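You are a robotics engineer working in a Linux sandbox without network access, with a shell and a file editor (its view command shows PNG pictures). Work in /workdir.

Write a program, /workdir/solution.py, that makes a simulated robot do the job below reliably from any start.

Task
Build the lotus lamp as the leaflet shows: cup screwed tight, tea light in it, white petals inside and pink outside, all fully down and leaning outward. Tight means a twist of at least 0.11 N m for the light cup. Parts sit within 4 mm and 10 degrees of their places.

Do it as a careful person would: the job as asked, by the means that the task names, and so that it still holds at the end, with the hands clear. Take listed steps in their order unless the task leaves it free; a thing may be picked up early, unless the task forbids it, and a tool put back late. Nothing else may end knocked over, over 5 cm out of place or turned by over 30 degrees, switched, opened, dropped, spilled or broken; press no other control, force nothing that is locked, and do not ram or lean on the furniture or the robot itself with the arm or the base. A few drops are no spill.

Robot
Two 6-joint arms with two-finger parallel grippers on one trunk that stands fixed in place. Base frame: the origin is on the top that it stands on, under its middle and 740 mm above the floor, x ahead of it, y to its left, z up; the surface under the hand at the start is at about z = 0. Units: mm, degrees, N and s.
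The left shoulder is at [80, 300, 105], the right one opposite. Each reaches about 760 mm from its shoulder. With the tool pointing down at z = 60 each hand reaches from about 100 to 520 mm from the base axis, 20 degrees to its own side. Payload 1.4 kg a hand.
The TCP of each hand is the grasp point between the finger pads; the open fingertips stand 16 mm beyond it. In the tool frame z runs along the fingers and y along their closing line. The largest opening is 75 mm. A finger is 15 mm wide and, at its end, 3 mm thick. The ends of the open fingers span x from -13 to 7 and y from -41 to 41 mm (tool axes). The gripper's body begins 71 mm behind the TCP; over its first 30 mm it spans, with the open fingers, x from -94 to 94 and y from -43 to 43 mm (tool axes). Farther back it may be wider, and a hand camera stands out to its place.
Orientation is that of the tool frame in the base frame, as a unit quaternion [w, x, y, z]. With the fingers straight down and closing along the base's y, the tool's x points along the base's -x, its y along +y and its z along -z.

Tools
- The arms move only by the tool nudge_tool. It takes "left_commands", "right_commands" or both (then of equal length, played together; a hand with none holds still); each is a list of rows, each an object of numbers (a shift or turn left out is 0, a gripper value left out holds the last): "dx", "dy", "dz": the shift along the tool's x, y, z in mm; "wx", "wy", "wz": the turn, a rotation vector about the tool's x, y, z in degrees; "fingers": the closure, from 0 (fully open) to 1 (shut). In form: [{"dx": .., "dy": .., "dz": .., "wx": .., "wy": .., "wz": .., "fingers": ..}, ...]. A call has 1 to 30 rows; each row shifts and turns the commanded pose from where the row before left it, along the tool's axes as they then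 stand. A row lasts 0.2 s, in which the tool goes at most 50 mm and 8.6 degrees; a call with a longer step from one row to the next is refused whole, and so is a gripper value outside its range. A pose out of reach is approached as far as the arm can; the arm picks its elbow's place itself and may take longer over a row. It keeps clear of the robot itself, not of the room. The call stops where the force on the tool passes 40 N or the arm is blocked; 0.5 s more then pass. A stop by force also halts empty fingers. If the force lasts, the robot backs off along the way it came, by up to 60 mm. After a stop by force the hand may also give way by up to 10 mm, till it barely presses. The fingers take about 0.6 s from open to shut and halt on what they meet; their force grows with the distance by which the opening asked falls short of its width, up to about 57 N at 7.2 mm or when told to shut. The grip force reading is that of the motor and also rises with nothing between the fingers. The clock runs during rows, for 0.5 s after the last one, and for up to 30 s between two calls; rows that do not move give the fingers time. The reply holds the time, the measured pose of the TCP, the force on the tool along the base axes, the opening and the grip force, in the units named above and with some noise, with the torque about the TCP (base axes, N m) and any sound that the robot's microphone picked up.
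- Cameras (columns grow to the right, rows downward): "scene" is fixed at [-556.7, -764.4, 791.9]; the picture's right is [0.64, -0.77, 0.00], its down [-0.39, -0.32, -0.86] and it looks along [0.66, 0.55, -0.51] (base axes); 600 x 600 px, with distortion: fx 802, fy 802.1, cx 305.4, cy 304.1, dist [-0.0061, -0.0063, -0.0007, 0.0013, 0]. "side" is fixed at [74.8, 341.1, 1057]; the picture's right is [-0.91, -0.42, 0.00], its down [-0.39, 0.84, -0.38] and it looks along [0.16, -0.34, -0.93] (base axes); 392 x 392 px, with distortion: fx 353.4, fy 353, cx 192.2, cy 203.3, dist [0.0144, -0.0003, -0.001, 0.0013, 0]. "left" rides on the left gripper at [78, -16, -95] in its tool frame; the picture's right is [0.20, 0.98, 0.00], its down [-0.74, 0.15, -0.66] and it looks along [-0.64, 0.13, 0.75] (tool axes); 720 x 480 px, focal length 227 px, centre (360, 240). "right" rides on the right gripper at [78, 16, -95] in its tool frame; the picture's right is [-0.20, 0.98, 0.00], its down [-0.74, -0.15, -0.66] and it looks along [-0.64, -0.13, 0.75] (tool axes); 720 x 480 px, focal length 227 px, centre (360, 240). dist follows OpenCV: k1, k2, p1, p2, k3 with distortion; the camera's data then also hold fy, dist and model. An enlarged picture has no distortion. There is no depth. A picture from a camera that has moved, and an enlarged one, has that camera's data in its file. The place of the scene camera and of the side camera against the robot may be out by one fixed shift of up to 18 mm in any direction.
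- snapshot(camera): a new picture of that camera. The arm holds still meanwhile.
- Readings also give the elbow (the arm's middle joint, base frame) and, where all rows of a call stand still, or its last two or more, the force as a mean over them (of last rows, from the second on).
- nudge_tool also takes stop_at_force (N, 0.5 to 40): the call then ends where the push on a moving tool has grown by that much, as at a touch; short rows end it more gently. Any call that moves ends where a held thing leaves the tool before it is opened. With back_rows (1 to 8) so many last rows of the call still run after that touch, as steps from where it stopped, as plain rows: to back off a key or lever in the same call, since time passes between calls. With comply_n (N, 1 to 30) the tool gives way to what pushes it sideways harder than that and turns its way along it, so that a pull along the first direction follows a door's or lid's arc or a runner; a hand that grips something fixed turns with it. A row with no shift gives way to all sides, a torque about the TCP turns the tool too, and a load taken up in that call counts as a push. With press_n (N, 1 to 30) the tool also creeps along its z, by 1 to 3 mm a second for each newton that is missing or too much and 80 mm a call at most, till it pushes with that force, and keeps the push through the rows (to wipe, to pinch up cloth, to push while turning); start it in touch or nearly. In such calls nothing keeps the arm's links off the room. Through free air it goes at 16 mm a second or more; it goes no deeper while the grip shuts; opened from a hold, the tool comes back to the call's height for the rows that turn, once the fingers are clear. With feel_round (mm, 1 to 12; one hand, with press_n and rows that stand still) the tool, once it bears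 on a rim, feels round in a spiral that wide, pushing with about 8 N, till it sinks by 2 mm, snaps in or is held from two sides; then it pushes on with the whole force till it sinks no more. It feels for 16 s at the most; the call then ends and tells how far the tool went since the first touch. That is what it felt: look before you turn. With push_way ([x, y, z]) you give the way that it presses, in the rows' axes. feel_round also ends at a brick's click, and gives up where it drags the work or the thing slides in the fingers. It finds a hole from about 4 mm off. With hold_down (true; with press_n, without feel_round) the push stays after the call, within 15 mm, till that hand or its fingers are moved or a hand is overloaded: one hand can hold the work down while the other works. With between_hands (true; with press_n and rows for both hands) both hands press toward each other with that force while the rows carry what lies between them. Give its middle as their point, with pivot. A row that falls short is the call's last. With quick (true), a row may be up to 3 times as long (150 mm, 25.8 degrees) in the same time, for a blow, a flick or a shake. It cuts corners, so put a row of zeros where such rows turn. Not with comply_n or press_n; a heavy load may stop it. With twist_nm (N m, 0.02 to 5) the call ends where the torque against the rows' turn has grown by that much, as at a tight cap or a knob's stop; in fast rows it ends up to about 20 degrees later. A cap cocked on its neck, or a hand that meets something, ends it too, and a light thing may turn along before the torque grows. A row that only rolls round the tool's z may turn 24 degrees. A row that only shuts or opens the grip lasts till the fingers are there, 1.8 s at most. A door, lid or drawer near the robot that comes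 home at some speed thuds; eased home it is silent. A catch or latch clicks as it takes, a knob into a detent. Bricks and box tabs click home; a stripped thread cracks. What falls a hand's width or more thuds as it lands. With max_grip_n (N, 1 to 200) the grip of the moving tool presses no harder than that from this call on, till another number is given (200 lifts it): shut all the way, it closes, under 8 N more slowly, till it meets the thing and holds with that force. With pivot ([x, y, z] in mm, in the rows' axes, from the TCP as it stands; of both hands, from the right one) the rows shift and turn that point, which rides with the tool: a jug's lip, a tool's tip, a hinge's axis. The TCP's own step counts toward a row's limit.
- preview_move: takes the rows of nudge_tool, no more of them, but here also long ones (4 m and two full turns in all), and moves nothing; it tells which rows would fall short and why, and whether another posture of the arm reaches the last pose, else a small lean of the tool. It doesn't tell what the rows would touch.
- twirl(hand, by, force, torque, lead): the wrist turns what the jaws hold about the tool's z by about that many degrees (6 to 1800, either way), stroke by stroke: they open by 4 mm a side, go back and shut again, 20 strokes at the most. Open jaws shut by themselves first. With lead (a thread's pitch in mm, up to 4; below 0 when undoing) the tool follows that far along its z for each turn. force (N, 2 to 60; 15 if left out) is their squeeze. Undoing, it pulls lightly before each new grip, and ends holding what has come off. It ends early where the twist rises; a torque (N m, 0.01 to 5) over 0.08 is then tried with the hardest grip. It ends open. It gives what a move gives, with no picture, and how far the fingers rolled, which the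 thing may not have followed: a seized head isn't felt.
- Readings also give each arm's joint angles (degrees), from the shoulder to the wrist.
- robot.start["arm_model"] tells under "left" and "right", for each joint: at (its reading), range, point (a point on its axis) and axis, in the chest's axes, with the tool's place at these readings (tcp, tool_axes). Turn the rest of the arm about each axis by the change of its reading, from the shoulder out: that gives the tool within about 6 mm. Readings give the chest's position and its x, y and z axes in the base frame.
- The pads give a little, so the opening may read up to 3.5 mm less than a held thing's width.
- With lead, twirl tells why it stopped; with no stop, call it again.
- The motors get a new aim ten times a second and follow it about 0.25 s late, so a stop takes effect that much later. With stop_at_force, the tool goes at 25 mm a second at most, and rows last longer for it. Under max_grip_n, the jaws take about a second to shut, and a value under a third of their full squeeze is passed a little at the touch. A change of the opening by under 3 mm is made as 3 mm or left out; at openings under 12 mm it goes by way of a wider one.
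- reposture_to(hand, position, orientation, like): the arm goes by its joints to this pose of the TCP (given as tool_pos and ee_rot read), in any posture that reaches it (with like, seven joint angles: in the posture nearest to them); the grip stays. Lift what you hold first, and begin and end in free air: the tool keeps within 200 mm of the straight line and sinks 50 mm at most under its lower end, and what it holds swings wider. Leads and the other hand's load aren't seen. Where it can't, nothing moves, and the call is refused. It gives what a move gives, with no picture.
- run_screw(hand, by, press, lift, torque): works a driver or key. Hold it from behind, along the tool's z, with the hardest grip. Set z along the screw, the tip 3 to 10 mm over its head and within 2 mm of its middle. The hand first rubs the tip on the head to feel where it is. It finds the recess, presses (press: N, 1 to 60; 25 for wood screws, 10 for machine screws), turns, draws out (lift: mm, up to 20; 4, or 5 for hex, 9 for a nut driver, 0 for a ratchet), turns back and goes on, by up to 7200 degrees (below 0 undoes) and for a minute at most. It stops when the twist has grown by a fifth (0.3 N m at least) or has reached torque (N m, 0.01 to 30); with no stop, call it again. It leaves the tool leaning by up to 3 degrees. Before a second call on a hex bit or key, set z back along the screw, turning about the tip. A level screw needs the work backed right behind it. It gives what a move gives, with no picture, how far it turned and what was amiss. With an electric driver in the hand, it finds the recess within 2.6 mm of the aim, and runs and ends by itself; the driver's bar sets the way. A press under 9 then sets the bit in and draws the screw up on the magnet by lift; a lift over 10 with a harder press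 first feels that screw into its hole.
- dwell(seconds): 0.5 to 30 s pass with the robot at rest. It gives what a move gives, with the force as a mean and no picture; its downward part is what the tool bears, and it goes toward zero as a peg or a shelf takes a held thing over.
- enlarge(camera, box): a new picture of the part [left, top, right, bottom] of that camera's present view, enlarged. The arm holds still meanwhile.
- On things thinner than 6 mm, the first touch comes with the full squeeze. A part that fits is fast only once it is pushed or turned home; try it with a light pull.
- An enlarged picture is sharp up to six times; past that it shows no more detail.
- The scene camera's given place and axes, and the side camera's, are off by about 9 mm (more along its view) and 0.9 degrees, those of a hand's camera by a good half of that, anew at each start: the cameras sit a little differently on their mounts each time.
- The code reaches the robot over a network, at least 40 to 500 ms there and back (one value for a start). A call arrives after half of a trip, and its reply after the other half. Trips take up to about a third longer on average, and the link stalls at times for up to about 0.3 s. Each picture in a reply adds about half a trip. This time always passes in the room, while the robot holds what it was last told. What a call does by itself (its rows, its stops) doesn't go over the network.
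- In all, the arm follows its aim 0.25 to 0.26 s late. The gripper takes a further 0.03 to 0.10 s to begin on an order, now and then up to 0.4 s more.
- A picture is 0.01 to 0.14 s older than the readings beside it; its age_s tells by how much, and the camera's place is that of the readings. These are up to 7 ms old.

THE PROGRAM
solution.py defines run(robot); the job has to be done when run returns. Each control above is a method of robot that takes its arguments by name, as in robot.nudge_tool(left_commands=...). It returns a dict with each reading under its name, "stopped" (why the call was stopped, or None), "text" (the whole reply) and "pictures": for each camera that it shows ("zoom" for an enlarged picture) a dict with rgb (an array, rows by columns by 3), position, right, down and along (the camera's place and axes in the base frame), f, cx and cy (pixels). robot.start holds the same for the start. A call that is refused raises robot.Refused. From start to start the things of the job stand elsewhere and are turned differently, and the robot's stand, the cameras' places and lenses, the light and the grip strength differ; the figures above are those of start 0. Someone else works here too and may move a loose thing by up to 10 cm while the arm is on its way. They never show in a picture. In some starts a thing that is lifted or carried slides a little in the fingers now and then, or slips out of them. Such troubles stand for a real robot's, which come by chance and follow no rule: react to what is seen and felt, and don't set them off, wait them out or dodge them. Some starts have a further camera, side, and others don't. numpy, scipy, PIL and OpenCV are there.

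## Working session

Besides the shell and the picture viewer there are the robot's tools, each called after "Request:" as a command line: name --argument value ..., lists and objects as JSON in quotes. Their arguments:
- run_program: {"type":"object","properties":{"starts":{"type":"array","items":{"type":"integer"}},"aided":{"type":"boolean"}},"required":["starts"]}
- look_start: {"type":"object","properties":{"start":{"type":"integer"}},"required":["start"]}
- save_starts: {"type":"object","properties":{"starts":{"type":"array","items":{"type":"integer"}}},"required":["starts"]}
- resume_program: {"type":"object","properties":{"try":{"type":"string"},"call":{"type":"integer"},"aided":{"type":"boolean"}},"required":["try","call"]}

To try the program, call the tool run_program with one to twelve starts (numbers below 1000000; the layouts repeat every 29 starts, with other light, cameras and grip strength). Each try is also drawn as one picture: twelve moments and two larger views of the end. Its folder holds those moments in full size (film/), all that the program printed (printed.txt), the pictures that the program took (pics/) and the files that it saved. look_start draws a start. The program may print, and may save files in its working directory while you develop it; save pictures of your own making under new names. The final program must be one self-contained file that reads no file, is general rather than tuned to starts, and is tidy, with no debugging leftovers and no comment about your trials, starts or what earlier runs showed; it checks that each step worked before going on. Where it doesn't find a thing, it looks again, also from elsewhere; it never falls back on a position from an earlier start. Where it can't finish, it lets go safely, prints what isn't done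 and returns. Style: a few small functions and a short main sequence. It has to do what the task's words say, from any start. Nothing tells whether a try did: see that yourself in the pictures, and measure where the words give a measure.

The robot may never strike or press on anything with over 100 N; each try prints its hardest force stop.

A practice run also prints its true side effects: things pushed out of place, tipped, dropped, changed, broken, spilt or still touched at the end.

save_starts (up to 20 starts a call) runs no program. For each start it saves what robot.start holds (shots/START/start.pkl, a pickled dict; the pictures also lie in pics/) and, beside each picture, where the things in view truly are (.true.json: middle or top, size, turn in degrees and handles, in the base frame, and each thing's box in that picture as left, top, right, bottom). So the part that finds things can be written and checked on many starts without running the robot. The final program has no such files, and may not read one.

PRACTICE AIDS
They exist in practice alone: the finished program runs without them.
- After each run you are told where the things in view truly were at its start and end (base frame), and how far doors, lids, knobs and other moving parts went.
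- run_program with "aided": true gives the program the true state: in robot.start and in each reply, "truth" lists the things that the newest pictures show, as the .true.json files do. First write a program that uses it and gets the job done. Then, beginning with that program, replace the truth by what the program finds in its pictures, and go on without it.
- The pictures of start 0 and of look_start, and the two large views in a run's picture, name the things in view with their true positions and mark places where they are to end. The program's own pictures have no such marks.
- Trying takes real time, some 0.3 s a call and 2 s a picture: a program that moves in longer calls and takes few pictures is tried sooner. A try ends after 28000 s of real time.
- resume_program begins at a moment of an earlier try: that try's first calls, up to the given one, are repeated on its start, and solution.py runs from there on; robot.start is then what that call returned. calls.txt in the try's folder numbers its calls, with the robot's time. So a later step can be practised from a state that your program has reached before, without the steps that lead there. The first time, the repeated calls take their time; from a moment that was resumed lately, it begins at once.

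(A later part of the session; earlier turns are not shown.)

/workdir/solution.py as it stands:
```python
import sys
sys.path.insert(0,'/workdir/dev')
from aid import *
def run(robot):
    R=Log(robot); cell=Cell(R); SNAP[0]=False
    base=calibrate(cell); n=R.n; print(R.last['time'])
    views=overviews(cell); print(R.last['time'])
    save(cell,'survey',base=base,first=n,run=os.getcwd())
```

```bash
cd /workdir && cat src/g_setup.py src/g_survey.py src/h_grips.py src/i_hands.py src/j_lamp.py
```

```text
def telling_views(cell, arm, target, count):
    """Viewpoints on the base that together tell most about the arm's errors, in a short order."""
    q, _ = cell.viewpoints(arm, target, 150, max(300, norm(target - arm.shoulder[:3, 3]) - 250), 38, 12000)
    q = q[cell.visible(arm, arm.camera(q)[:, :3, 3], target + circle(40, count=6)).mean(1) > .8]
    if not len(q):
        raise Trouble('the %s arm cannot see the base' % arm.name)
    top = shift(*target)
    seen = inv(arm.camera(q)) @ top
    slopes = np.stack([twist(inv(top) @ arm.camera(q, arm.errors + change) @ seen) for change in np.diag(Arm.DOUBT)], -1)
    slopes /= np.array([.4, .4, .5, .2, .2, .15])[:, None] * np.maximum(norm(seen[:, :3, 3]) / 200, 1)[:, None, None]
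    gains, known, chosen = slopes.transpose(0, 2, 1) @ slopes, np.eye(len(Arm.DOUBT)), []
    for _ in range(count):
        best = np.linalg.slogdet(known + gains)[1].argmax()
        known, chosen = known + gains[best], chosen + [q[best]]
        gains[best] = 0
    return short_order(arm.q, chosen)


def short_order(start, stops):
    stops, ordered = list(stops), [start]
    while stops:
        ordered.append(stops.pop(np.argmin([abs(stop - ordered[-1]).max() for stop in stops])))
    return ordered[1:]


def search_base(cell, arm):
    """Looks over the table till the base is in view."""
    middle = np.array([400., 80, 50])
    for attempt in range(8):
        q, ways = cell.viewpoints(arm, middle + attempt * RNG.normal(0, 20, 3) * [1, 2, 0], 280, 420, 35)
        cell.travel(arm, q[(norm((q - arm.q) * LEVERS) - 500 * ways[:, 2]).argmin()])
        view = cell.look(arm)
        place = base_place(view, middle, 300)
        if place is not None and place[0, 3] < 560:
            return place
    raise Trouble('the base is not to be seen')


def calibrate(cell):
    """Learns both arms' errors from many looks at the base, and returns the base's pose."""
    sightings, base = [], None
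    for arm, count in zip(cell.arms * 3, (2, 7, 6, 1, 3, 3)):
        cell.park(cell.other(arm))
        base = search_base(cell, arm) if base is None else base
        for q in telling_views(cell, arm, apply(base, BASE.centre), count):
            cell.travel(arm, q)
            for radius, within in ((105, 45), (230, 140)):
                view = cell.look(arm, apply(base, BASE.centre), radius)
                found = sight_base(view, base, within)
                if found:
                    sightings.append(Sighting.of(view, found))
                    base = shift(*found.pose[:2, 3]) @ turn('z', twist(found.pose)[5])
                    break
        if min(sum(s.arm is arm for s in sightings) for arm in cell.arms) < 6 or count > 3:
            continue
        cost, errors, base, misfits = adjust(cell.arms, sightings)
        if misfits.max() > 8:
            cost, errors, base, misfits = min((adjust(cell.arms, sightings, k) for k in range(1, len(sightings))), key=lambda r: r[0])
        if misfits.max() <= 8:
            cell.arms[0].errors, cell.arms[1].errors = errors
            return base
        sightings.pop(misfits.argmax())
    raise Trouble('the arms could not be calibrated')


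# ---------------------------------------------------------------- surveying the table

def sharpness(eyes, points, seen):
    """For each eye and point: what a picture tells of the point's place, as an inverse covariance."""
    rays = points - eyes[:, None]
    across = np.eye(3) - unit(rays)[..., :, None] * unit(rays)[..., None, :]
    return across * (seen / (.3 + norm(rays) / 500))[..., None, None] ** 2


def overviews(cell, count=7):
    """Wide pictures that show each place on the table from several sides."""
    places = grid(np.arange(90, 600, 50), np.arange(-650, 651, 50), [10])
    views, told = [], np.tile(np.eye(3) / 6, (len(places), 1, 1))
    for arm in cell.arms:
        cell.park(cell.other(arm))
        q = np.vstack([cell.viewpoints(arm, target * [1, arm.side, 1], 260, 400, 45, 600)[0][:30]
                       for target in grid((150, 320, 500), (0, 180, 360, 540), [0])])
        centres, radii = arm.balls(q)
        clear = (centres[:, :93, 2].min(1) > 170) & (abs(centres[..., 1]).max(1) < 640)
        q, centres = q[clear], centres[clear]
        cameras = arm.camera(q)
        rays, eyes = apply(inv(cameras), places), cameras[:, :3, 3]
        seen = ((abs(rays[..., :2]) < rays[..., 2:] * [1.5, 1]).all(-1) & in_sight(eyes, places, centres[:, 1::2], radii[1::2] + 5)
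                & in_sight(eyes, places, *[balls[90:] for balls in cell.other(arm).body()]))
        gains, chosen = sharpness(eyes, places, seen * unit(eyes[:, None] - places)[..., 2]), []
        for _ in range(count):
            best = (np.linalg.slogdet(told + gains)[1] @ (places[:, 1] * arm.side > -60)).argmax()
            told, chosen = told + gains[best], chosen + [q[best]]
            gains[best] = 0
        for q in short_order(arm.q, chosen):
            cell.travel(arm, q)
            views.append(cell.look(arm))
    return views


# ---------------------------------------------------------------- ways to hold a part

TIP = 16.
PLAY = {'wall': (2, .3, 2, .7, 2, .7), 'tab edges': (2.5, .4, 2.5, 1.5, 6, 2), 'blade edges': (2.5, .7, 2.5, 4, 8, 4)}


@dataclass(eq=False)
class Grip:
    name: str
    pose: np.ndarray    # of the tool in the part's frame
    width: float
    opening: float      # to come and go with
    cost: float


def grips_at(name, frame, width, spare, depths, angles, cost=0.):
    """Grips that close along the frame's y, on its origin, from these directions and so deep."""
    return [Grip(name, frame @ turn('y', angle) @ turn('z', flip) @ shift(.4 * depth - 2, 0, depth - TIP),
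                 width, min(width + spare, 75), cost + 4 / depth)
            for angle in angles for flip in (0, 180) for depth in depths]


@functools.cache
def grips_of(part):
    """A petal is held by its edges only: on something as thin as its faces the squeeze jumps and cracks it."""
    if part is CUP or part is LIGHT:
        width, height = (45.6, 22.) if part is CUP else (38., 19.)
        return [grip for around in range(0, 180, 15) for lean in (0, -12, 12, -24, 24)
                for grip in grips_at('wall', turn('z', around) @ shift(z=height), width, 14, [6.], [180 + lean], abs(lean) / 6)]
    around, across = np.arange(0, 360, 10.), turn('z', 90)
    grips = grips_at('tab edges', shift(z=12) @ across, 18., 12, (2., 4., 7.), around)
    corners = part.half(part.STATIONS, [1]).reshape(2, -1, 3).mean(0)
    for i, j in ((3, 3), (2, 3), (3, 2), (2, 4), (4, 2), (1, 4), (4, 1)):
        one, other = corners[i], corners[j] * [-1, 1, 1]
        frame = shift(*(one + other) / 2) @ facing(one - other) @ turn('x', 90)
        grips += grips_at('blade edges', frame, norm(one - other) + 1.5, 12, (4., 9.), around, 1 + abs(i - j) / 4)
    skin = cKDTree(part.skin)

    def roomy(grip):
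        centres, radii = gripper_balls(1, [grip.width + 1, grip.opening, grip.opening])
        return (skin.query(apply(grip.pose @ shift(z=[0, -10, -25]), centres))[0] - radii).min() > -.3

    return [grip for grip in grips if roomy(grip)]


def reach(cell, arm, grips, stations, enough=1.):
    """For each grip: the least clearance over stations of (part's pose, mm drawn back, opening beyond the
    grip's width or None for all it needs), and the least distance from the arm's limits."""
    poses, widths, openings = [np.array([getattr(grip, key) for grip in grips]) for key in ('pose', 'width', 'opening')]
    solved = [arm.solve(pose @ poses @ shift(z=-back)) for pose, back, _ in stations]
    spare = np.min([spare for _, spare in solved], 0)
    gaps = np.where(spare > 2.5, 99., -99.)
    for (q, _), (_, _, wider) in zip(solved, stations):
        left = gaps > enough
        if left.any():
            width = openings if wider is None else widths + wider
            gaps[left] = np.minimum(gaps[left], cell.clearance(arm, q[left], width[left], laden=False, alone=True))
    return gaps, spare


def options(cell, arm, grips, stations, enough):
    """The grips that work at these stations, each with a cost."""
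    gaps, spare = reach(cell, arm, grips, stations, enough)
    costs = np.exp(-np.minimum(gaps.clip(-3), 9) / 2) * 3 + 8 / spare.clip(1)
    return {grip: grip.cost + cost for grip, gap, cost in zip(grips, gaps, costs) if gap > enough}


def picks(cell, arm, part, pose, enough=.3):
    stations = [(pose, back, None) for back in (0, 15, 45)] + [(shift(z=up) @ pose, 0, 0) for up in (15, 35)]
    return options(cell, arm, grips_of(part), stations, enough)


def placings(cell, arm, part, pose, grips, above, enough=1.):
    stations = [(pose, back, 8) for back in (0, 12, 30)] + [(shift(z=up) @ pose, 0, 0) for up in (above / 2, above)]
    return options(cell, arm, grips, stations, enough)


@functools.cache
def room_between(side, giver, taker):
    """The gap between two grippers on one part, while one comes and the other goes."""
    (first, first_radii), (second, second_radii) = gripper_balls(side, giver.opening), gripper_balls(-side, taker.opening)
    return min((cdist(apply(giver.pose @ shift(z=-gone), first), apply(taker.pose @ shift(z=-coming), second))
                - first_radii[:, None] - second_radii).min() for gone, coming in ((0, 0), (25, 0), (0, 25)))


MEETINGS = shift(*RNG.uniform((200, -110, 150), (400, 110, 330), (5000, 3)).T) @ motion(
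    np.c_[np.zeros((5000, 3)), Rotation.random(5000, RNG).as_rotvec(degrees=True)])


def meeting(cell, giver, given, taker, taken):
    """A pose of the part in free air at which both arms can hold it, or None."""
    poses, spares = MEETINGS, np.full(len(MEETINGS), 30.)
    for arm, grip, back in ((giver, given, 0), (taker, taken, 0), (giver, given, 45), (taker, taken, 45)):
        spares = np.minimum(spares, arm.solve(poses @ grip.pose @ shift(z=-back))[1])
        poses, spares = poses[spares > 8], spares[spares > 8]
    for pose in poses[np.argsort(-spares)[:12]]:
        q = [arm.solve(pose @ grip.pose @ shift(z=[0, -45]))[0] for arm, grip in ((giver, given), (taker, taken))]
        (first, first_radii), (second, second_radii) = giver.balls(q[0][0], 40), taker.balls(q[1][0], 40)
        gaps = cdist(first, second) - first_radii[:, None] - second_radii
        if min(gaps[90:].min(), gaps[:, 90:].min()) > 25 and all(
                cell.clearance(arm, angles, 60, laden=False, alone=True).min() > 20 for arm, angles in zip((giver, taker), q)):
            return pose
    return None


# ---------------------------------------------------------------- measuring, taking and passing parts

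FINGERTIPS, PADS = np.array([0, 0, TIP]), np.array([0, 0, TIP - 5])
APPROACH = 45.
GRIP_FORCE = 20.


@dataclass(eq=False)
class Thing:
    part: Part
    pose: np.ndarray


def plain_behind(eyes, points):
    """For each eye and point: whether the point is seen against the table, not the leaflet or the room."""
    rays = points - eyes[:, None]
    ground = points + rays * (points[:, 2] / np.maximum(-rays[..., 2], 1e-3))[..., None]
    return (ground[..., 0] > -50) & (ground[..., 0] < 580) & (abs(ground[..., 1]) < 700)


def close_views(cell, arm, points, radius, count=2, elevation=30., known=()):
    """Enlarged pictures that best tell where these points are, beyond what the `known` views tell."""
    def gains(eyes, seen):
        rays = target - eyes
        across = np.eye(3) - unit(rays)[:, :, None] * unit(rays)[:, None]
        return across * (seen ** 2 / (.3 + norm(rays) / 500) ** 2)[:, None, None]

    target, points = points.mean(0), points[::len(points) // 20 + 1]
    q = np.vstack([cell.viewpoints(arm, target, near, far, elevation)[0] for near, far in ((130, 230), (230, 420))])
    eyes = arm.camera(q)[:, :3, 3]
    gain = gains(eyes, (cell.visible(arm, eyes, points) * (.3 + .7 * plain_behind(eyes, points))).mean(1))
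    views, told = [], np.eye(3) / 4 + sum(gains(view.pose[None, :3, 3], .5)[0] for view in known)
    for _ in range(min(count, len(q))):
        best = (np.linalg.slogdet(told + gain)[1] - norm((q - arm.q) * LEVERS) / 800).argmax()
        told, gain[best] = told + gain[best], 0
        cell.travel(arm, q[best])
        views.append(cell.look(arm, target, radius))
        views[-1].slack = 1.2
    return views


def sure(found):
    return found.share > .6 and found.count > 30


def measure(cell, arm, part, pose, doubt=(6, 6, 6, 8, 8, 8)):
    """The part's pose from two close looks, and these."""
    views = close_views(cell, arm, apply(pose, part.balls), norm(part.skin - part.centre).max() + 18)
    found = fit(part, pose, views, doubt)
    if not sure(found):
        raise Trouble('the %s is not where it was' % part.name)
    return found.pose, views


def play(arm, more=(1.5, 1.5, 1.5, .5, .5, .5)):
    """Covariance of the pose of the part in the hand: it may shift and turn between the pads."""
    tool = arm.tool()
    lever = apply(tool @ arm.hold, arm.load.centre) - apply(tool, PADS)
    slopes = np.kron(np.eye(2), tool[:3, :3])
    slopes[:3, 3:] = np.radians(np.cross(tool[:3, :3].T, lever)).T
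    return (slopes * np.square(PLAY[arm.grip.name])) @ slopes.T + np.diag(np.square(more))


def seize(cell, arm, part, pose, grip, views):
    """From the approach pose: looks once more, moves in and shuts the fingers on the part."""
    view = cell.look(arm, apply(pose, part.centre), norm(part.skin - part.centre).max() + 10)
    if plain_behind(view.pose[None, :3, 3], apply(pose, part.balls)).mean() > .7:
        view.slack = .4
        pose = fit(part, pose, views + [view], (3, 3, 3, 2, 2, 2), (4, 3, 2, 1.2, 1)).pose
    cell.slide(arm, pose @ grip.pose @ shift(z=-10), 12)
    cell.slide(arm, pose @ grip.pose, 4)
    cell.settle(arm, FINGERTIPS, 1.2)
    cell.shut(arm, GRIP_FORCE)
    if not -4.5 < arm.width - grip.width < 2.5:
        raise Trouble('the fingers missed the %s' % part.name)
    pads = shift(*PADS)
    slid = twist(inv(arm.tool() @ pads) @ pose @ grip.pose @ pads) * [1, 0, 1, 0, 1, 0]
    arm.load, arm.grip, arm.hold = part, grip, pads @ motion(slid) @ inv(grip.pose @ pads)


def chains(cell, part, pose, places, above):
    """Ways to bring the part to one of the places, the best first: each is the place and a list of (arm, grip)."""
    first = {arm: picks(cell, arm, part, pose) for arm in cell.arms}
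    last = {arm: {} for arm in cell.arms}
    for arm, (key, place) in itertools.product(cell.arms, places.items()):
        for grip, cost in placings(cell, arm, part, place, grips_of(part), above).items():
            last[arm][grip] = min(last[arm].get(grip, (99, key)), (cost, key))
    ways = []
    for arm in cell.arms:
        other = cell.other(arm)
        for grip, cost in sorted(first[arm].items(), key=lambda item: item[1])[:40]:
            if grip in last[arm]:
                ways.append((cost + last[arm][grip][0], last[arm][grip][1], [(arm, grip)]))
            ways += [(cost + more + 3, key, [(arm, grip), (other, taken)])
                     for taken, (more, key) in sorted(last[other].items(), key=lambda item: item[1])[:60]]
    for cost, key, steps in sorted(ways, key=lambda way: way[0]):
        if len(steps) == 1:
            yield cost, key, steps, None
        elif room_between(steps[0][0].side, steps[0][1], steps[1][1]) > 4:
            place = meeting(cell, *steps[0], *steps[1])
            if place is not None:
                yield cost, key, steps, place


def pick_up(cell, arm, thing, grip, views):
    cell.travel(arm, arm.solve(thing.pose @ grip.pose @ shift(z=-APPROACH))[0], grip.opening)
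    cell.put(thing, None)
    seize(cell, arm, thing.part, thing.pose, grip, views)
    cell.slide(arm, shift(z=35) @ arm.tool(arm.goal()), 12)


def let_go(cell, arm, opening, back=APPROACH):
    cell.open_to(arm, opening)
    arm.load = None
    cell.slide(arm, arm.tool(arm.goal()) @ shift(z=-back), 15)


def hand_over(cell, giver, taker, taken, place):
    part = giver.load
    cell.park(taker)
    cell.travel(giver, giver.solve(place @ giver.grip.pose)[0])
    pose, views = measure(cell, taker, part, giver.tool() @ giver.hold, play(giver, (2, 2, 2, 1, 1, 1)))
    giver.hold = inv(giver.tool()) @ pose
    cell.travel(taker, taker.solve(pose @ taken.pose @ shift(z=-APPROACH))[0], taken.opening)
    seize(cell, taker, part, pose, taken, views)
    let_go(cell, giver, giver.grip.opening)


# ---------------------------------------------------------------- building the lamp

def anchor(view, base):
    """Shifts the picture's camera so that it shows the base where it is taken to be. Tells whether that worked."""
    view.slack = .01
    found = fit(BASE, base, [view], (2, 2, 2, .3, .3, .5), (4, 3, 2, 1.2, 1, 1))
    view.place(base @ inv(found.pose) @ view.pose)
    view.slack = .2
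    return found


def sight_load(cell, arm, base, points):
    """Measures the part in the hand against the base, with both cameras."""
    part, pose = arm.load, arm.tool() @ arm.hold
    views = [cell.look(arm, points.mean(0), 85)]
    views += close_views(cell, cell.other(arm), points, 85, 2, 22)
    founds = [anchor(view, base) for view in views]
    found = fit(part, pose, views, play(arm))
    arm.hold = inv(arm.tool()) @ found.pose
    return found, views, founds
```

```bash
cd /workdir && cat dev/load.py dev/hooks.py dev/aid.py dev/ov.py dev/fake.py; cat dev/t11.py; ls runs; ls dev/ck
```

```text
import glob as _g, os as _o
for _f in sorted(_g.glob('/workdir/src/*.py')): exec(compile(open(_f).read(),_f,'exec'))
np.set_printoptions(suppress=True,linewidth=200,precision=2)
import pickle,sys,time
PAL=np.array([(0,0,0),(160,80,30),(160,80,255),(255,255,255),(120,120,120),(0,255,255),(0,160,0),(40,90,140),(0,0,160)],np.uint8)
def overlay(view,rgb,items=(),labels=False):
    im=(PAL[view.labels] if labels else rgb[...,::-1]).copy()
    if not labels: im[view.labels==HIDDEN]=im[view.labels==HIDDEN]//2+np.array([0,0,50],np.uint8)
    for shape,pose in items:
        for c,P,n in shape.edges(view,pose):
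            if not len(P): continue
            miss,ok,vis=view.match(c,P,n,1.)
            for p,m,o in zip(view.project(P),miss,ok):
                if abs(p).max()<3000: cv2.circle(im,tuple((p*16).astype(int)),20,(0,255,0) if o and abs(m)<.6 else (0,0,255),-1,cv2.LINE_AA,4)
    return im
def tile(ims,cols,w,out='/workdir/dev/v.png'):
    ims=[cv2.resize(i,(w,int(i.shape[0]*w/i.shape[1])),interpolation=cv2.INTER_AREA) for i in ims]
    h=max(i.shape[0] for i in ims); ims=[np.pad(i,((0,h-i.shape[0]),(0,0),(0,0))) for i in ims]
    while len(ims)%cols: ims.append(ims[0]*0)
    cv2.imwrite(out,np.vstack([np.hstack(ims[i:i+cols]) for i in range(0,len(ims),cols)]))
def truepose(t):
    n=t['name']
    if n=='lotus base': return BASE,shift(*t['centre'][:2])@turn('z',t['yaw']-18)
    if n=='light cup': return CUP,shift(*t['centre'])@shift(z=-14)
    if n=='battery tea light': return LIGHT,shift(*t['centre'])@shift(z=-22.5)
    if n!='lotus petal': return None,None
    k=PINK if t['size'][0]>50 else WHITE; V=np.vstack([c for _,c in k.solids]); c=(V.max(0)+V.min(0))/2
    return k,shift(*t['centre'])@turn('z',t['yaw'])@turn('x',(1 if t['tilt']>85 else -1)*t['tilt'])@shift(*-c)
# development hooks: log of calls, overlays
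import load,re
from load import *
class Log:
    def __init__(s,robot): s.r=robot; s.start=robot.start; s.Refused=robot.Refused; s.truth=robot.start.get('truth'); s.f=open('log.txt','w'); s.n=0; s.looks=0; s.rgb=None; s.known={}
    def say(s,*a): print(*a,file=s.f,flush=True)
    def __getattr__(s,k):
        def call(**a):
            r=getattr(s.r,k)(**a); s.n+=1; s.last=r
            if r.get('truth'): s.truth=r['truth']
            if k in('snapshot','enlarge'): s.pic=list(r['pictures'].values())[0]; s.rgb=s.pic['rgb']
            else:
                h='left' if 'left_commands' in a or a.get('hand')=='left' else 'right'
                s.say(f"#{s.n} t={r['time']} {k} {h} n={len(a.get(h+'_commands',()))}",{x:y for x,y in a.items() if 'commands' not in x} or '',r[h+'_tool_pos'],'F',r[h+'_contact_force'],'M',r[h+'_moment'],'w',r[h+'_width'],r[h+'_finger_force'],'STOP '+str(r['stopped']) if r['stopped'] else '')
                extra=[l for l in r['text'].split('\n') if not re.match(r'(left|right)_[a-z_ ]*:|time:|chest',l) and 'joints allow' not in l]
                if extra: s.say('    |',' | '.join(extra)[:600])
            return r
        return call
_look=Cell.look
def look(cell,arm,*a,**k):
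    v=_look(cell,arm,*a,**k); v.rgb=cell.robot.rgb; v.n=cell.robot.n; v.R=cell.robot
    cell.robot.looks+=1
    with open('views.pkl','ab') as f: pickle.dump(dict(n=v.n,k=cell.robot.looks,arm=arm.name,pic={x:y for x,y in cell.robot.pic.items() if x!='rgb'},truth=cell.robot.truth,
        arms=[{x:getattr(b,x) for x in('reading','q','width','errors','table_tone','hold')} for b in cell.arms]),f)
    return v
Cell.look=look
_follow=Cell.follow
def follow(cell,arm,path,**k):
    r=_follow(cell,arm,path,**k); T=arm.shoulder@chain(np.array(path[-1]))[-1]
    cell.robot.say('    lag',arm.reading[:3,3]-T[:3,3],twist(arm.reading@inv(T))[3:],'q',arm.q.round(0)); return r
Cell.follow=follow
def snap(view,items,name=''):
    cv2.imwrite(f'o{view.n:03d}{name}.jpg',overlay(view,view.rgb,items))

_fit=load.fit
SNAP=[True]
def fit(shape,pose,views,*a,**k):
    f=_fit(shape,pose,views,*a,**k)
    R=getattr(views[-1],'R',None)
    if R is not None and shape is not DRUM:
        R.say('    fit',getattr(shape,'name','base'),[v.n for v in views],'moved',twist(inv(pose@shift(*shape.centre))@f.pose@shift(*shape.centre)),'share %.2f n %d'%(f.share,f.count),'shifts',norm(f.shifts).round(1))
        if SNAP[0] and shape is not BASE:
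            for v,d in zip(views,f.shifts): snap(v,[(shape,shift(*d)@f.pose)])
    return f
load.fit=fit
def replay(run,which=None):
    """yields views of a run"""
    import glob
    files=[f for f in sorted(glob.glob(run+'/pics/*.png'),key=lambda f:int(f.split('/')[-1].split('_')[0])) if '/000_' not in f]
    st=pickle.load(open('/workdir/shots/0/start.pkl','rb')); f=open(run+'/views.pkl','rb')
    while True:
        try: d=pickle.load(f)
        except EOFError: return
        if which is not None and d['n'] not in which: continue
        class R:
            start=st; n=d['n']
            def snapshot(s,camera): return dict(pictures={camera:s.pic})
        r=R(); r.pic=dict(d['pic'],rgb=cv2.imread(files[d['k']-1])[...,::-1].copy()); c=Cell(r)
        for a,x in zip(c.arms,d['arms']): a.__dict__.update(x)
        v=_look(c,c.arms[d['arm']=='right']); v.rgb=r.pic['rgb']; v.n=d['n']; v.truth=d['truth']; v.cell=c
        yield v
# development: checkpoints and a world made from the truth
from hooks import *
import copyreg,os,json
def _part(n): return {p.name:p for p in (WHITE,PINK,CUP,LIGHT,DRUM)}[n]
for _c in (Part,Petal): copyreg.pickle(_c,lambda p:(_part,(p.name,)))
def _obj(cls,d):
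    o=getattr(load,cls).__new__(getattr(load,cls)); o.__dict__.update(d); return o
for _n in ('Arm','Grip','Thing','Fit'):
    if hasattr(load,_n): copyreg.pickle(getattr(load,_n),lambda o:(_obj,(type(o).__name__,o.__dict__)))
START=int(os.getcwd().split('start')[-1]) if 'start' in os.getcwd() else 0
def save(cell,name,**extra):
    d={k:v for k,v in cell.__dict__.items() if k not in('robot','tree')}
    pickle.dump((d,cell.robot.n,cell.robot.known,extra),open(f'/workdir/dev/ck/{START}_{name}.pkl','wb'))
    print('checkpoint',name,'call',cell.robot.n); cell.robot.say('CHECKPOINT',name,cell.robot.n)
def restore(robot,name):
    d,n,known,extra=pickle.load(open(f'/workdir/dev/ck/{START}_{name}.pkl','rb'))
    cell=Cell.__new__(Cell); cell.__dict__.update(d); cell.robot=Log(robot); cell.robot.n=n; cell.robot.known=known; cell.put('mast',Cell.MAST)
    for a in cell.arms: a.read(robot.start)
    return cell,extra
def layout(s):
    th={}
    for f in _g.glob(f'/workdir/shots/{s%29}/pics/*.true.json'):
        for t in json.load(open(f))['things']: th[(t['name'],tuple(t['centre']))]=t
    return list(th.values())
import glob as _g
def frame_map(base,truth):
    B=truepose([t for t in truth if t['name']=='lotus base'][0])[1]
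    return min((base@turn('z',72*k)@inv(B) for k in range(5)),key=lambda G:abs(twist(G)[5]))
def boxpts(t,G):
    w,h,z=t['size']; n=lambda v:int(v/5)+2
    P=np.vstack([grid(np.linspace(-w/2,w/2,n(w)),np.linspace(-h/2,h/2,n(h)),[z/2]),grid(np.linspace(-w/2,w/2,n(w)),[-h/2,h/2],np.linspace(-z/2,z/2,n(z))),grid([-w/2,w/2],np.linspace(-h/2,h/2,n(h)),np.linspace(-z/2,z/2,n(z)))])
    return apply(G@shift(*t['centre'])@turn('z',t['yaw']),P)
def brief(R,*names):
    return [(t['name'][-5:],t['centre'],t['yaw'],t['tilt']) for t in R.truth if any(n in t['name'] for n in names)]
def rel(R,seat,G=None):
    """true pose of the petal nearest to a seat, in the true seat's frame"""
    R.snapshot(camera='side') if 'side' in R.cams else R.snapshot(camera='scene')
    B=[truepose(t)[1] for t in R.truth if t['name']=='lotus base']
    c=[t for t in R.truth if t['name']=='lotus petal']
    if not c or not B: return None
    t=min(c,key=lambda t:norm(np.array(t['centre'])-seat[:3,3]-[0,0,50])); part,P=truepose(t)
    S=B[0]@part.slots@shift(z=-SLOT_DEPTH); S=S[norm(S[:,:3,3]-seat[:3,3]).argmin()]
    V=np.vstack([c for _,c in part.solids]); c=(V.max(0)+V.min(0))/2
    return 'centre off',(apply(inv(S),np.array(t['centre']))-c).round(1).tolist(),'yaw',round((t['yaw']-twist(S)[5]+180)%360-180),'tilt',t['tilt']
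Log.cams=('side',)
import sys,glob; sys.path.insert(0,'/workdir/dev')
from load import *
run=glob.glob('/workdir/runs/'+sys.argv[1]+'*')[0]
fs=sorted(glob.glob(run+'/o*.jpg'))
if len(sys.argv)>2 and sys.argv[2]!='all':
    a,b=map(int,sys.argv[2].split('-')); fs=[f for f in fs if a<=int(f.split('/')[-1][1:4])<=b]
cols=int(sys.argv[3]) if len(sys.argv)>3 else 3
ims=[cv2.imread(f) for f in fs]
for i,f in zip(ims,fs): cv2.putText(i,f.split('/')[-1][1:-4],(8,40),0,1.2,(255,255,0),2)
tile(ims,cols,1500//cols); print(len(fs))
from load import *
class Fake:
    """kinematics only"""
    Refused=ValueError
    def __init__(s,n):
        s.start=pickle.load(open(f'/workdir/shots/{n}/start.pkl','rb')); s.T={}; s.w={}; s.t=0; s.n=0
        for h in('left','right'): s.T[h]=Arm(h,s.start).reading; s.w[h]=75.
    def reply(s):
        r=dict(stopped=None,time=s.t,text='')
        for h,T in s.T.items():
            r[h+'_tool_pos']=T[:3,3].copy(); r[h+'_ee_rot']=np.roll(Rotation.from_matrix(T[:3,:3]).as_quat(),1); r[h+'_width']=s.w[h]; r[h+'_contact_force']=[0,0,0]
        return r
    def nudge_tool(s,**a):
        s.n+=1
        for h in s.T:
            rows=a.get(h+'_commands',()); assert len(rows)<=30
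            for r in rows:
                x=np.array([r.get(k,0.) for k in('dx','dy','dz','wx','wy','wz')]); assert norm(x[:3])<=50 and norm(x[3:])<=8.6,x
                s.T[h]=s.T[h]@motion(x); s.t+=.2
                if 'fingers' in r: s.w[h]=75*(1-r['fingers'])
        s.t+=.5
        return s.reply()
    def say(s,*a): pass
    known={}
import sys; sys.path.insert(0,'dev')
from aid import *
from fake import Fake
cell=Cell(Fake(0)); cell.floor=0; cell.wall[:]=580
for a in cell.arms: a.q=a.rest
print([len(grips_of(p)) for p in (WHITE,PINK)])
for s in range(0,29,1):
    base=[truepose(t)[1] for t in layout(s) if t['name']=='lotus base'][0]
    cell.put('base',apply(base,BASE.skin)); cell.put('cup',apply(base@shift(z=53),CUP.skin)); cell.put('light',apply(base@shift(z=69),LIGHT.skin))
    out=[]; t=time.time()
    for part in (WHITE,PINK):
        S=base@part.slots@shift(z=-SLOT_DEPTH)
        for i in range(5): cell.put((part.name,i),apply(S[i],part.skin))
        for i in range(5):
            cell.put((part.name,i),None)
            G=[g for g in grips_of(part) if g.name=='blade edges']
            st=[(S[i],b,7) for b in (0,12,25)]+[(shift(z=u)@S[i],0,0) for u in (15,30)]
            gs=[reach(cell,a,G,st) for a in cell.arms]
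            gap,sp=np.concatenate(gs,1); b=np.minimum(gap*2,sp).argmax()
            out.append(f'{gap[b]:2.0f}/{sp[b]:2.0f}')
            cell.put((part.name,i),apply(S[i],part.skin))
        out.append('|')
    for part in (WHITE,PINK):
        for i in range(5): cell.put((part.name,i),None)
    print(s,base[:2,3],*out,round(time.time()-t,1))
002_start1
004_start2
005_start1
006_start20
006_start27
007_start10
007_start19
007_start4
008_start0
008_start12
008_start5
009_start0
009_start5
010_start13
010_start3
011_start0
012_start0
013_start0
014_start0
015_start0
016_start0
017_start0
018_start0
019_start0
020_start0
021_start0
022_start0
023_start0
024_start0
025_start0
026_start0
027_start0
028_start0
029_start0
030_start0
031_start0
032_start0
033_start0
034_start0
035_start0
036_start0
037_start0
038_start0
038_start1
038_start10
038_start11
038_start2
038_start3
038_start4
038_start5
038_start6
038_start7
038_start8
038_start9
0_cal.pkl
0_hover.pkl
0_light.pkl
0_one.pkl
0_over.pkl
0_scr.pkl
0_scr2.pkl
```

```bash
cd /workdir && cat runs/015_start0/solution.py; echo -----; cat runs/016_start0/solution.py; echo ------; cat runs/018_start0/solution.py; echo -----; cat runs/019_start0/solution.py; ls runs/038_start0
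```

```text
import sys
sys.path.insert(0,'/workdir/dev')
from aid import *
def run(robot):
    cell,X=restore(robot,'cal'); R=cell.robot; base=X['base']; G=X['G']
    arm=cell.arms[0]; cell.park(cell.other(arm))
    key,part,pose=[t for t in X['things'] if t[1] is CUP][0]
    views=close_views(cell,arm,apply(pose,part.centre),50)
    f=fit(part,pose,views,(6,6,1.5,1,1,1)); print('cup',twist(f.pose),twist(pose),f.share,f.count)
    for v in views: snap(v,[(part,f.pose)])
    pose=shift(*f.pose[:3,3]); cell.put(key,None)
    opts=picks(cell,arm,part,pose)
    lean=lambda g:(g.pose[2,0])
    A=np.arange(0,360,5.)
    def span(g): return (arm.solve(base@shift(z=58)@turn('z',A)@g.pose)[1]>2).sum()
    grip=min(opts,key=lambda g:opts[g]-span(g)/2); print(lean(grip),span(grip)*5,opts[grip])
    cell.put(key,apply(pose,part.skin))
    cell.open_to(arm,grip.opening)
    cell.travel(arm,arm.solve(pose@grip.pose@shift(z=-45))[0]); cell.put(key,None)
    v=cell.look(arm,apply(pose,part.centre),50); f=fit(part,pose,views+[v],(2,2,1,1,1,1)); snap(v,[(part,f.pose)]); print(twist(f.pose),f.share)
    pose=shift(*f.pose[:3,3])
    cell.slide(arm,pose@grip.pose,10); cell.settle(arm,FINGERTIPS)
    cell.shut(arm,20); print('w',arm.width)
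    arm.load,arm.hold=part,inv(arm.tool())@pose
    cell.slide(arm,shift(z=40)@arm.tool(arm.goal()))
    v=cell.look(arm,apply(arm.tool()@arm.hold,part.centre),50); f=fit(part,arm.tool()@arm.hold,[v],(2,2,2,2,2,2)); snap(v,[(part,f.pose)]); print('inhand',twist(inv(arm.tool()@arm.hold)@f.pose),f.share)
    ok=(arm.solve(base@shift(z=[[52],[76]])@turn('z',A)@inv(arm.hold))[1]>2).all(0)
    first=A[np.argmax(ok&~np.roll(ok,-1))]; print('first',first,ok.sum()*5)
    over=base@shift(z=72)@turn('z',first-5)
    mid=base@shift(z=85)@turn('z',first-ok.sum()*2.5)
    cell.travel(arm,arm.solve(mid@inv(arm.hold))[0])
    cell.travel(arm,arm.solve(over@inv(arm.hold))[0]); cell.settle(arm,arm.hold[:3,3])
    v=cell.look(arm,apply(base,BASE.centre),90); fb=sight_base(v,base,15); print('base',twist(inv(base)@fb.pose),fb.share)
    f=fit(part,arm.tool()@arm.hold,[v],(2,2,2,2,2,2)); snap(v,[(part,f.pose),(BASE,fb.pose)]); print('cup rel base',twist(inv(fb.pose)@f.pose))
    other=cell.other(arm)
    for v in close_views(cell,other,apply(base,BASE.centre),90):
        fb2=sight_base(v,base,15); f2=fit(part,arm.tool()@arm.hold,[v],(2,2,2,2,2,2))
        if fb2: snap(v,[(part,f2.pose),(BASE,fb2.pose)]); print('other: base',twist(inv(base)@fb2.pose),'cup',twist(inv(fb2.pose)@f2.pose),f2.share)
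    print(brief(R,'cup','base'))
    save(cell,'over',**X,first=first,over=over,span=ok.sum()*5)
-----
import sys
sys.path.insert(0,'/workdir/dev')
from aid import *
def run(robot):
    cell,X=restore(robot,'over'); R=cell.robot; base=X['base']; G=X['G']; first=X['first']-5
    arm=cell.arms[0]; other=cell.other(arm)
    cell.slide(other,shift(-40,-60,30)@other.tool())
    def st(tag):
        R.snapshot(camera='side'); print(tag,brief(R,'cup','base'),'z',(arm.tool()@arm.hold)[:3,3].round(1),'F',arm.force,R.last.get('left_moment'))
    arm.hold=inv(arm.tool())@shift(2.0*-1,-.3,.5)@arm.tool()@arm.hold
    at=lambda z,a: base@shift(z=z)@turn('z',a)@inv(arm.hold)
    cell.slide(arm,at(66,first),3); cell.settle(arm,arm.hold[:3,3]); st('66')
    for z in (63,61):
        cell.slide(arm,at(z,first),2); st(z)
    z=61
    for k in range(5):
        print(cell.follow(arm,arm.solve(at(z,first-np.linspace(0,130,19)[1:]))[0],twist_nm=.2)); st('turned')
        cell.open_to(arm,58)
        cell.follow(arm,arm.solve(at(z,first-np.linspace(130,0,19)[1:]))[0]); st('back')
        cell.shut(arm,20)
    save(cell,'scr',**X)
------
import sys
sys.path.insert(0,'/workdir/dev')
from aid import *
def run(robot):
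    cell,X=restore(robot,'scr2'); R=cell.robot; base=X['base']; G=X['G']; first=X['first']-5
    arm=cell.arms[0]; other=cell.other(arm)
    def st(tag):
        M=R.last.get('left_moment');q=arm.q[5]; t=[l for l in R.last['text'].split('\n') if 'sound' in l or 'hear' in l]; R.snapshot(camera='side'); print(str(tag)[:18],[b[1:3] for b in brief(R,'cup','base')],'M',M,round(q),t)
    at=lambda z,a: base@shift(z=z)@turn('z',a)@inv(arm.hold)
    z=57
    for nm in (.15,.2,.25,.3,.4,.6):
        cell.shut(arm,30)
        s=cell.follow(arm,arm.solve(at(z,first-np.linspace(0,24,13)[1:]))[0],twist_nm=nm); print(nm,end=' '); st(s)
        cell.open_to(arm,58)
        now=twist(inv(base)@arm.tool()@arm.hold)[5]
        cell.follow(arm,arm.solve(at(z,np.linspace(now,first,6)[1:]))[0])
-----
import sys
sys.path.insert(0,'/workdir/dev')
from aid import *
def run(robot):
    cell,X=restore(robot,'scr2'); R=cell.robot; R.n=143; base=X['base']; G=X['G']
    arm=cell.arms[0]; other=cell.other(arm)
    arm.aim=arm.reading
    let_go(cell,arm,60,30)
    cell.put('cup',apply(base@shift(z=53),CUP.skin))
    things=[]
    for k,part,pose in X['things']:
        cell.put(k,None)
        if part is not CUP: things.append(Thing(part,pose)); cell.put(things[-1],apply(pose,part.skin))
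    cell.park(other)
    v=close_views(cell,arm,apply(base,BASE.rims),100,1,50)[0]; f=sight_base(v,base,15); print(twist(inv(base)@f.pose)); base=shift(*f.pose[:2,3])@turn('z',twist(f.pose)[5])
    t=[t for t in things if t.part is LIGHT][0]; things.remove(t)
    pose,views=measure(cell,arm,LIGHT,t.pose,(6,6,2,.5,.5,.5)); t.pose=shift(*pose[:3,3]); cell.put(t,None)
    opts=picks(cell,arm,LIGHT,t.pose); cell.put(t,apply(t.pose,LIGHT.skin))
    A=np.arange(0,360,10.)
    def room(g): return (arm.solve(base@shift(z=[[70],[105]])@turn('z',A)@g.pose)[1]).min(0)
    grip=min(opts,key=lambda g:opts[g]+30/max(room(g).max(),.1)); a=A[room(grip).argmax()]
    pick_up(cell,arm,t,grip,views,15)
    at=lambda z: base@shift(z=z)@turn('z',a)@inv(arm.hold)
    cell.travel(arm,arm.solve(at(105))[0]); cell.slide(arm,at(88),6)
    f,views,fs=sight_load(cell,arm,base,apply(base@shift(z=88),LIGHT.balls)); print('light rel',twist(inv(base)@f.pose),f.share,brief(R,'tea','base'))
    for z in (84,78,72,68,66):
        cell.slide(arm,at(z),3); R.snapshot(camera='side'); print(z,(inv(base)@arm.tool()@arm.hold)[:3,3],brief(R,'tea'))
    let_go(cell,arm,50,35); R.snapshot(camera='side'); print(brief(R,'tea','base'))
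    cell.put('light',apply(base@shift(z=69),LIGHT.skin))
    save(cell,'light',base=base,G=G,things=things)
calls.txt
film
film.png
log.txt
pics
printed.txt
solution.py
views.pkl
```

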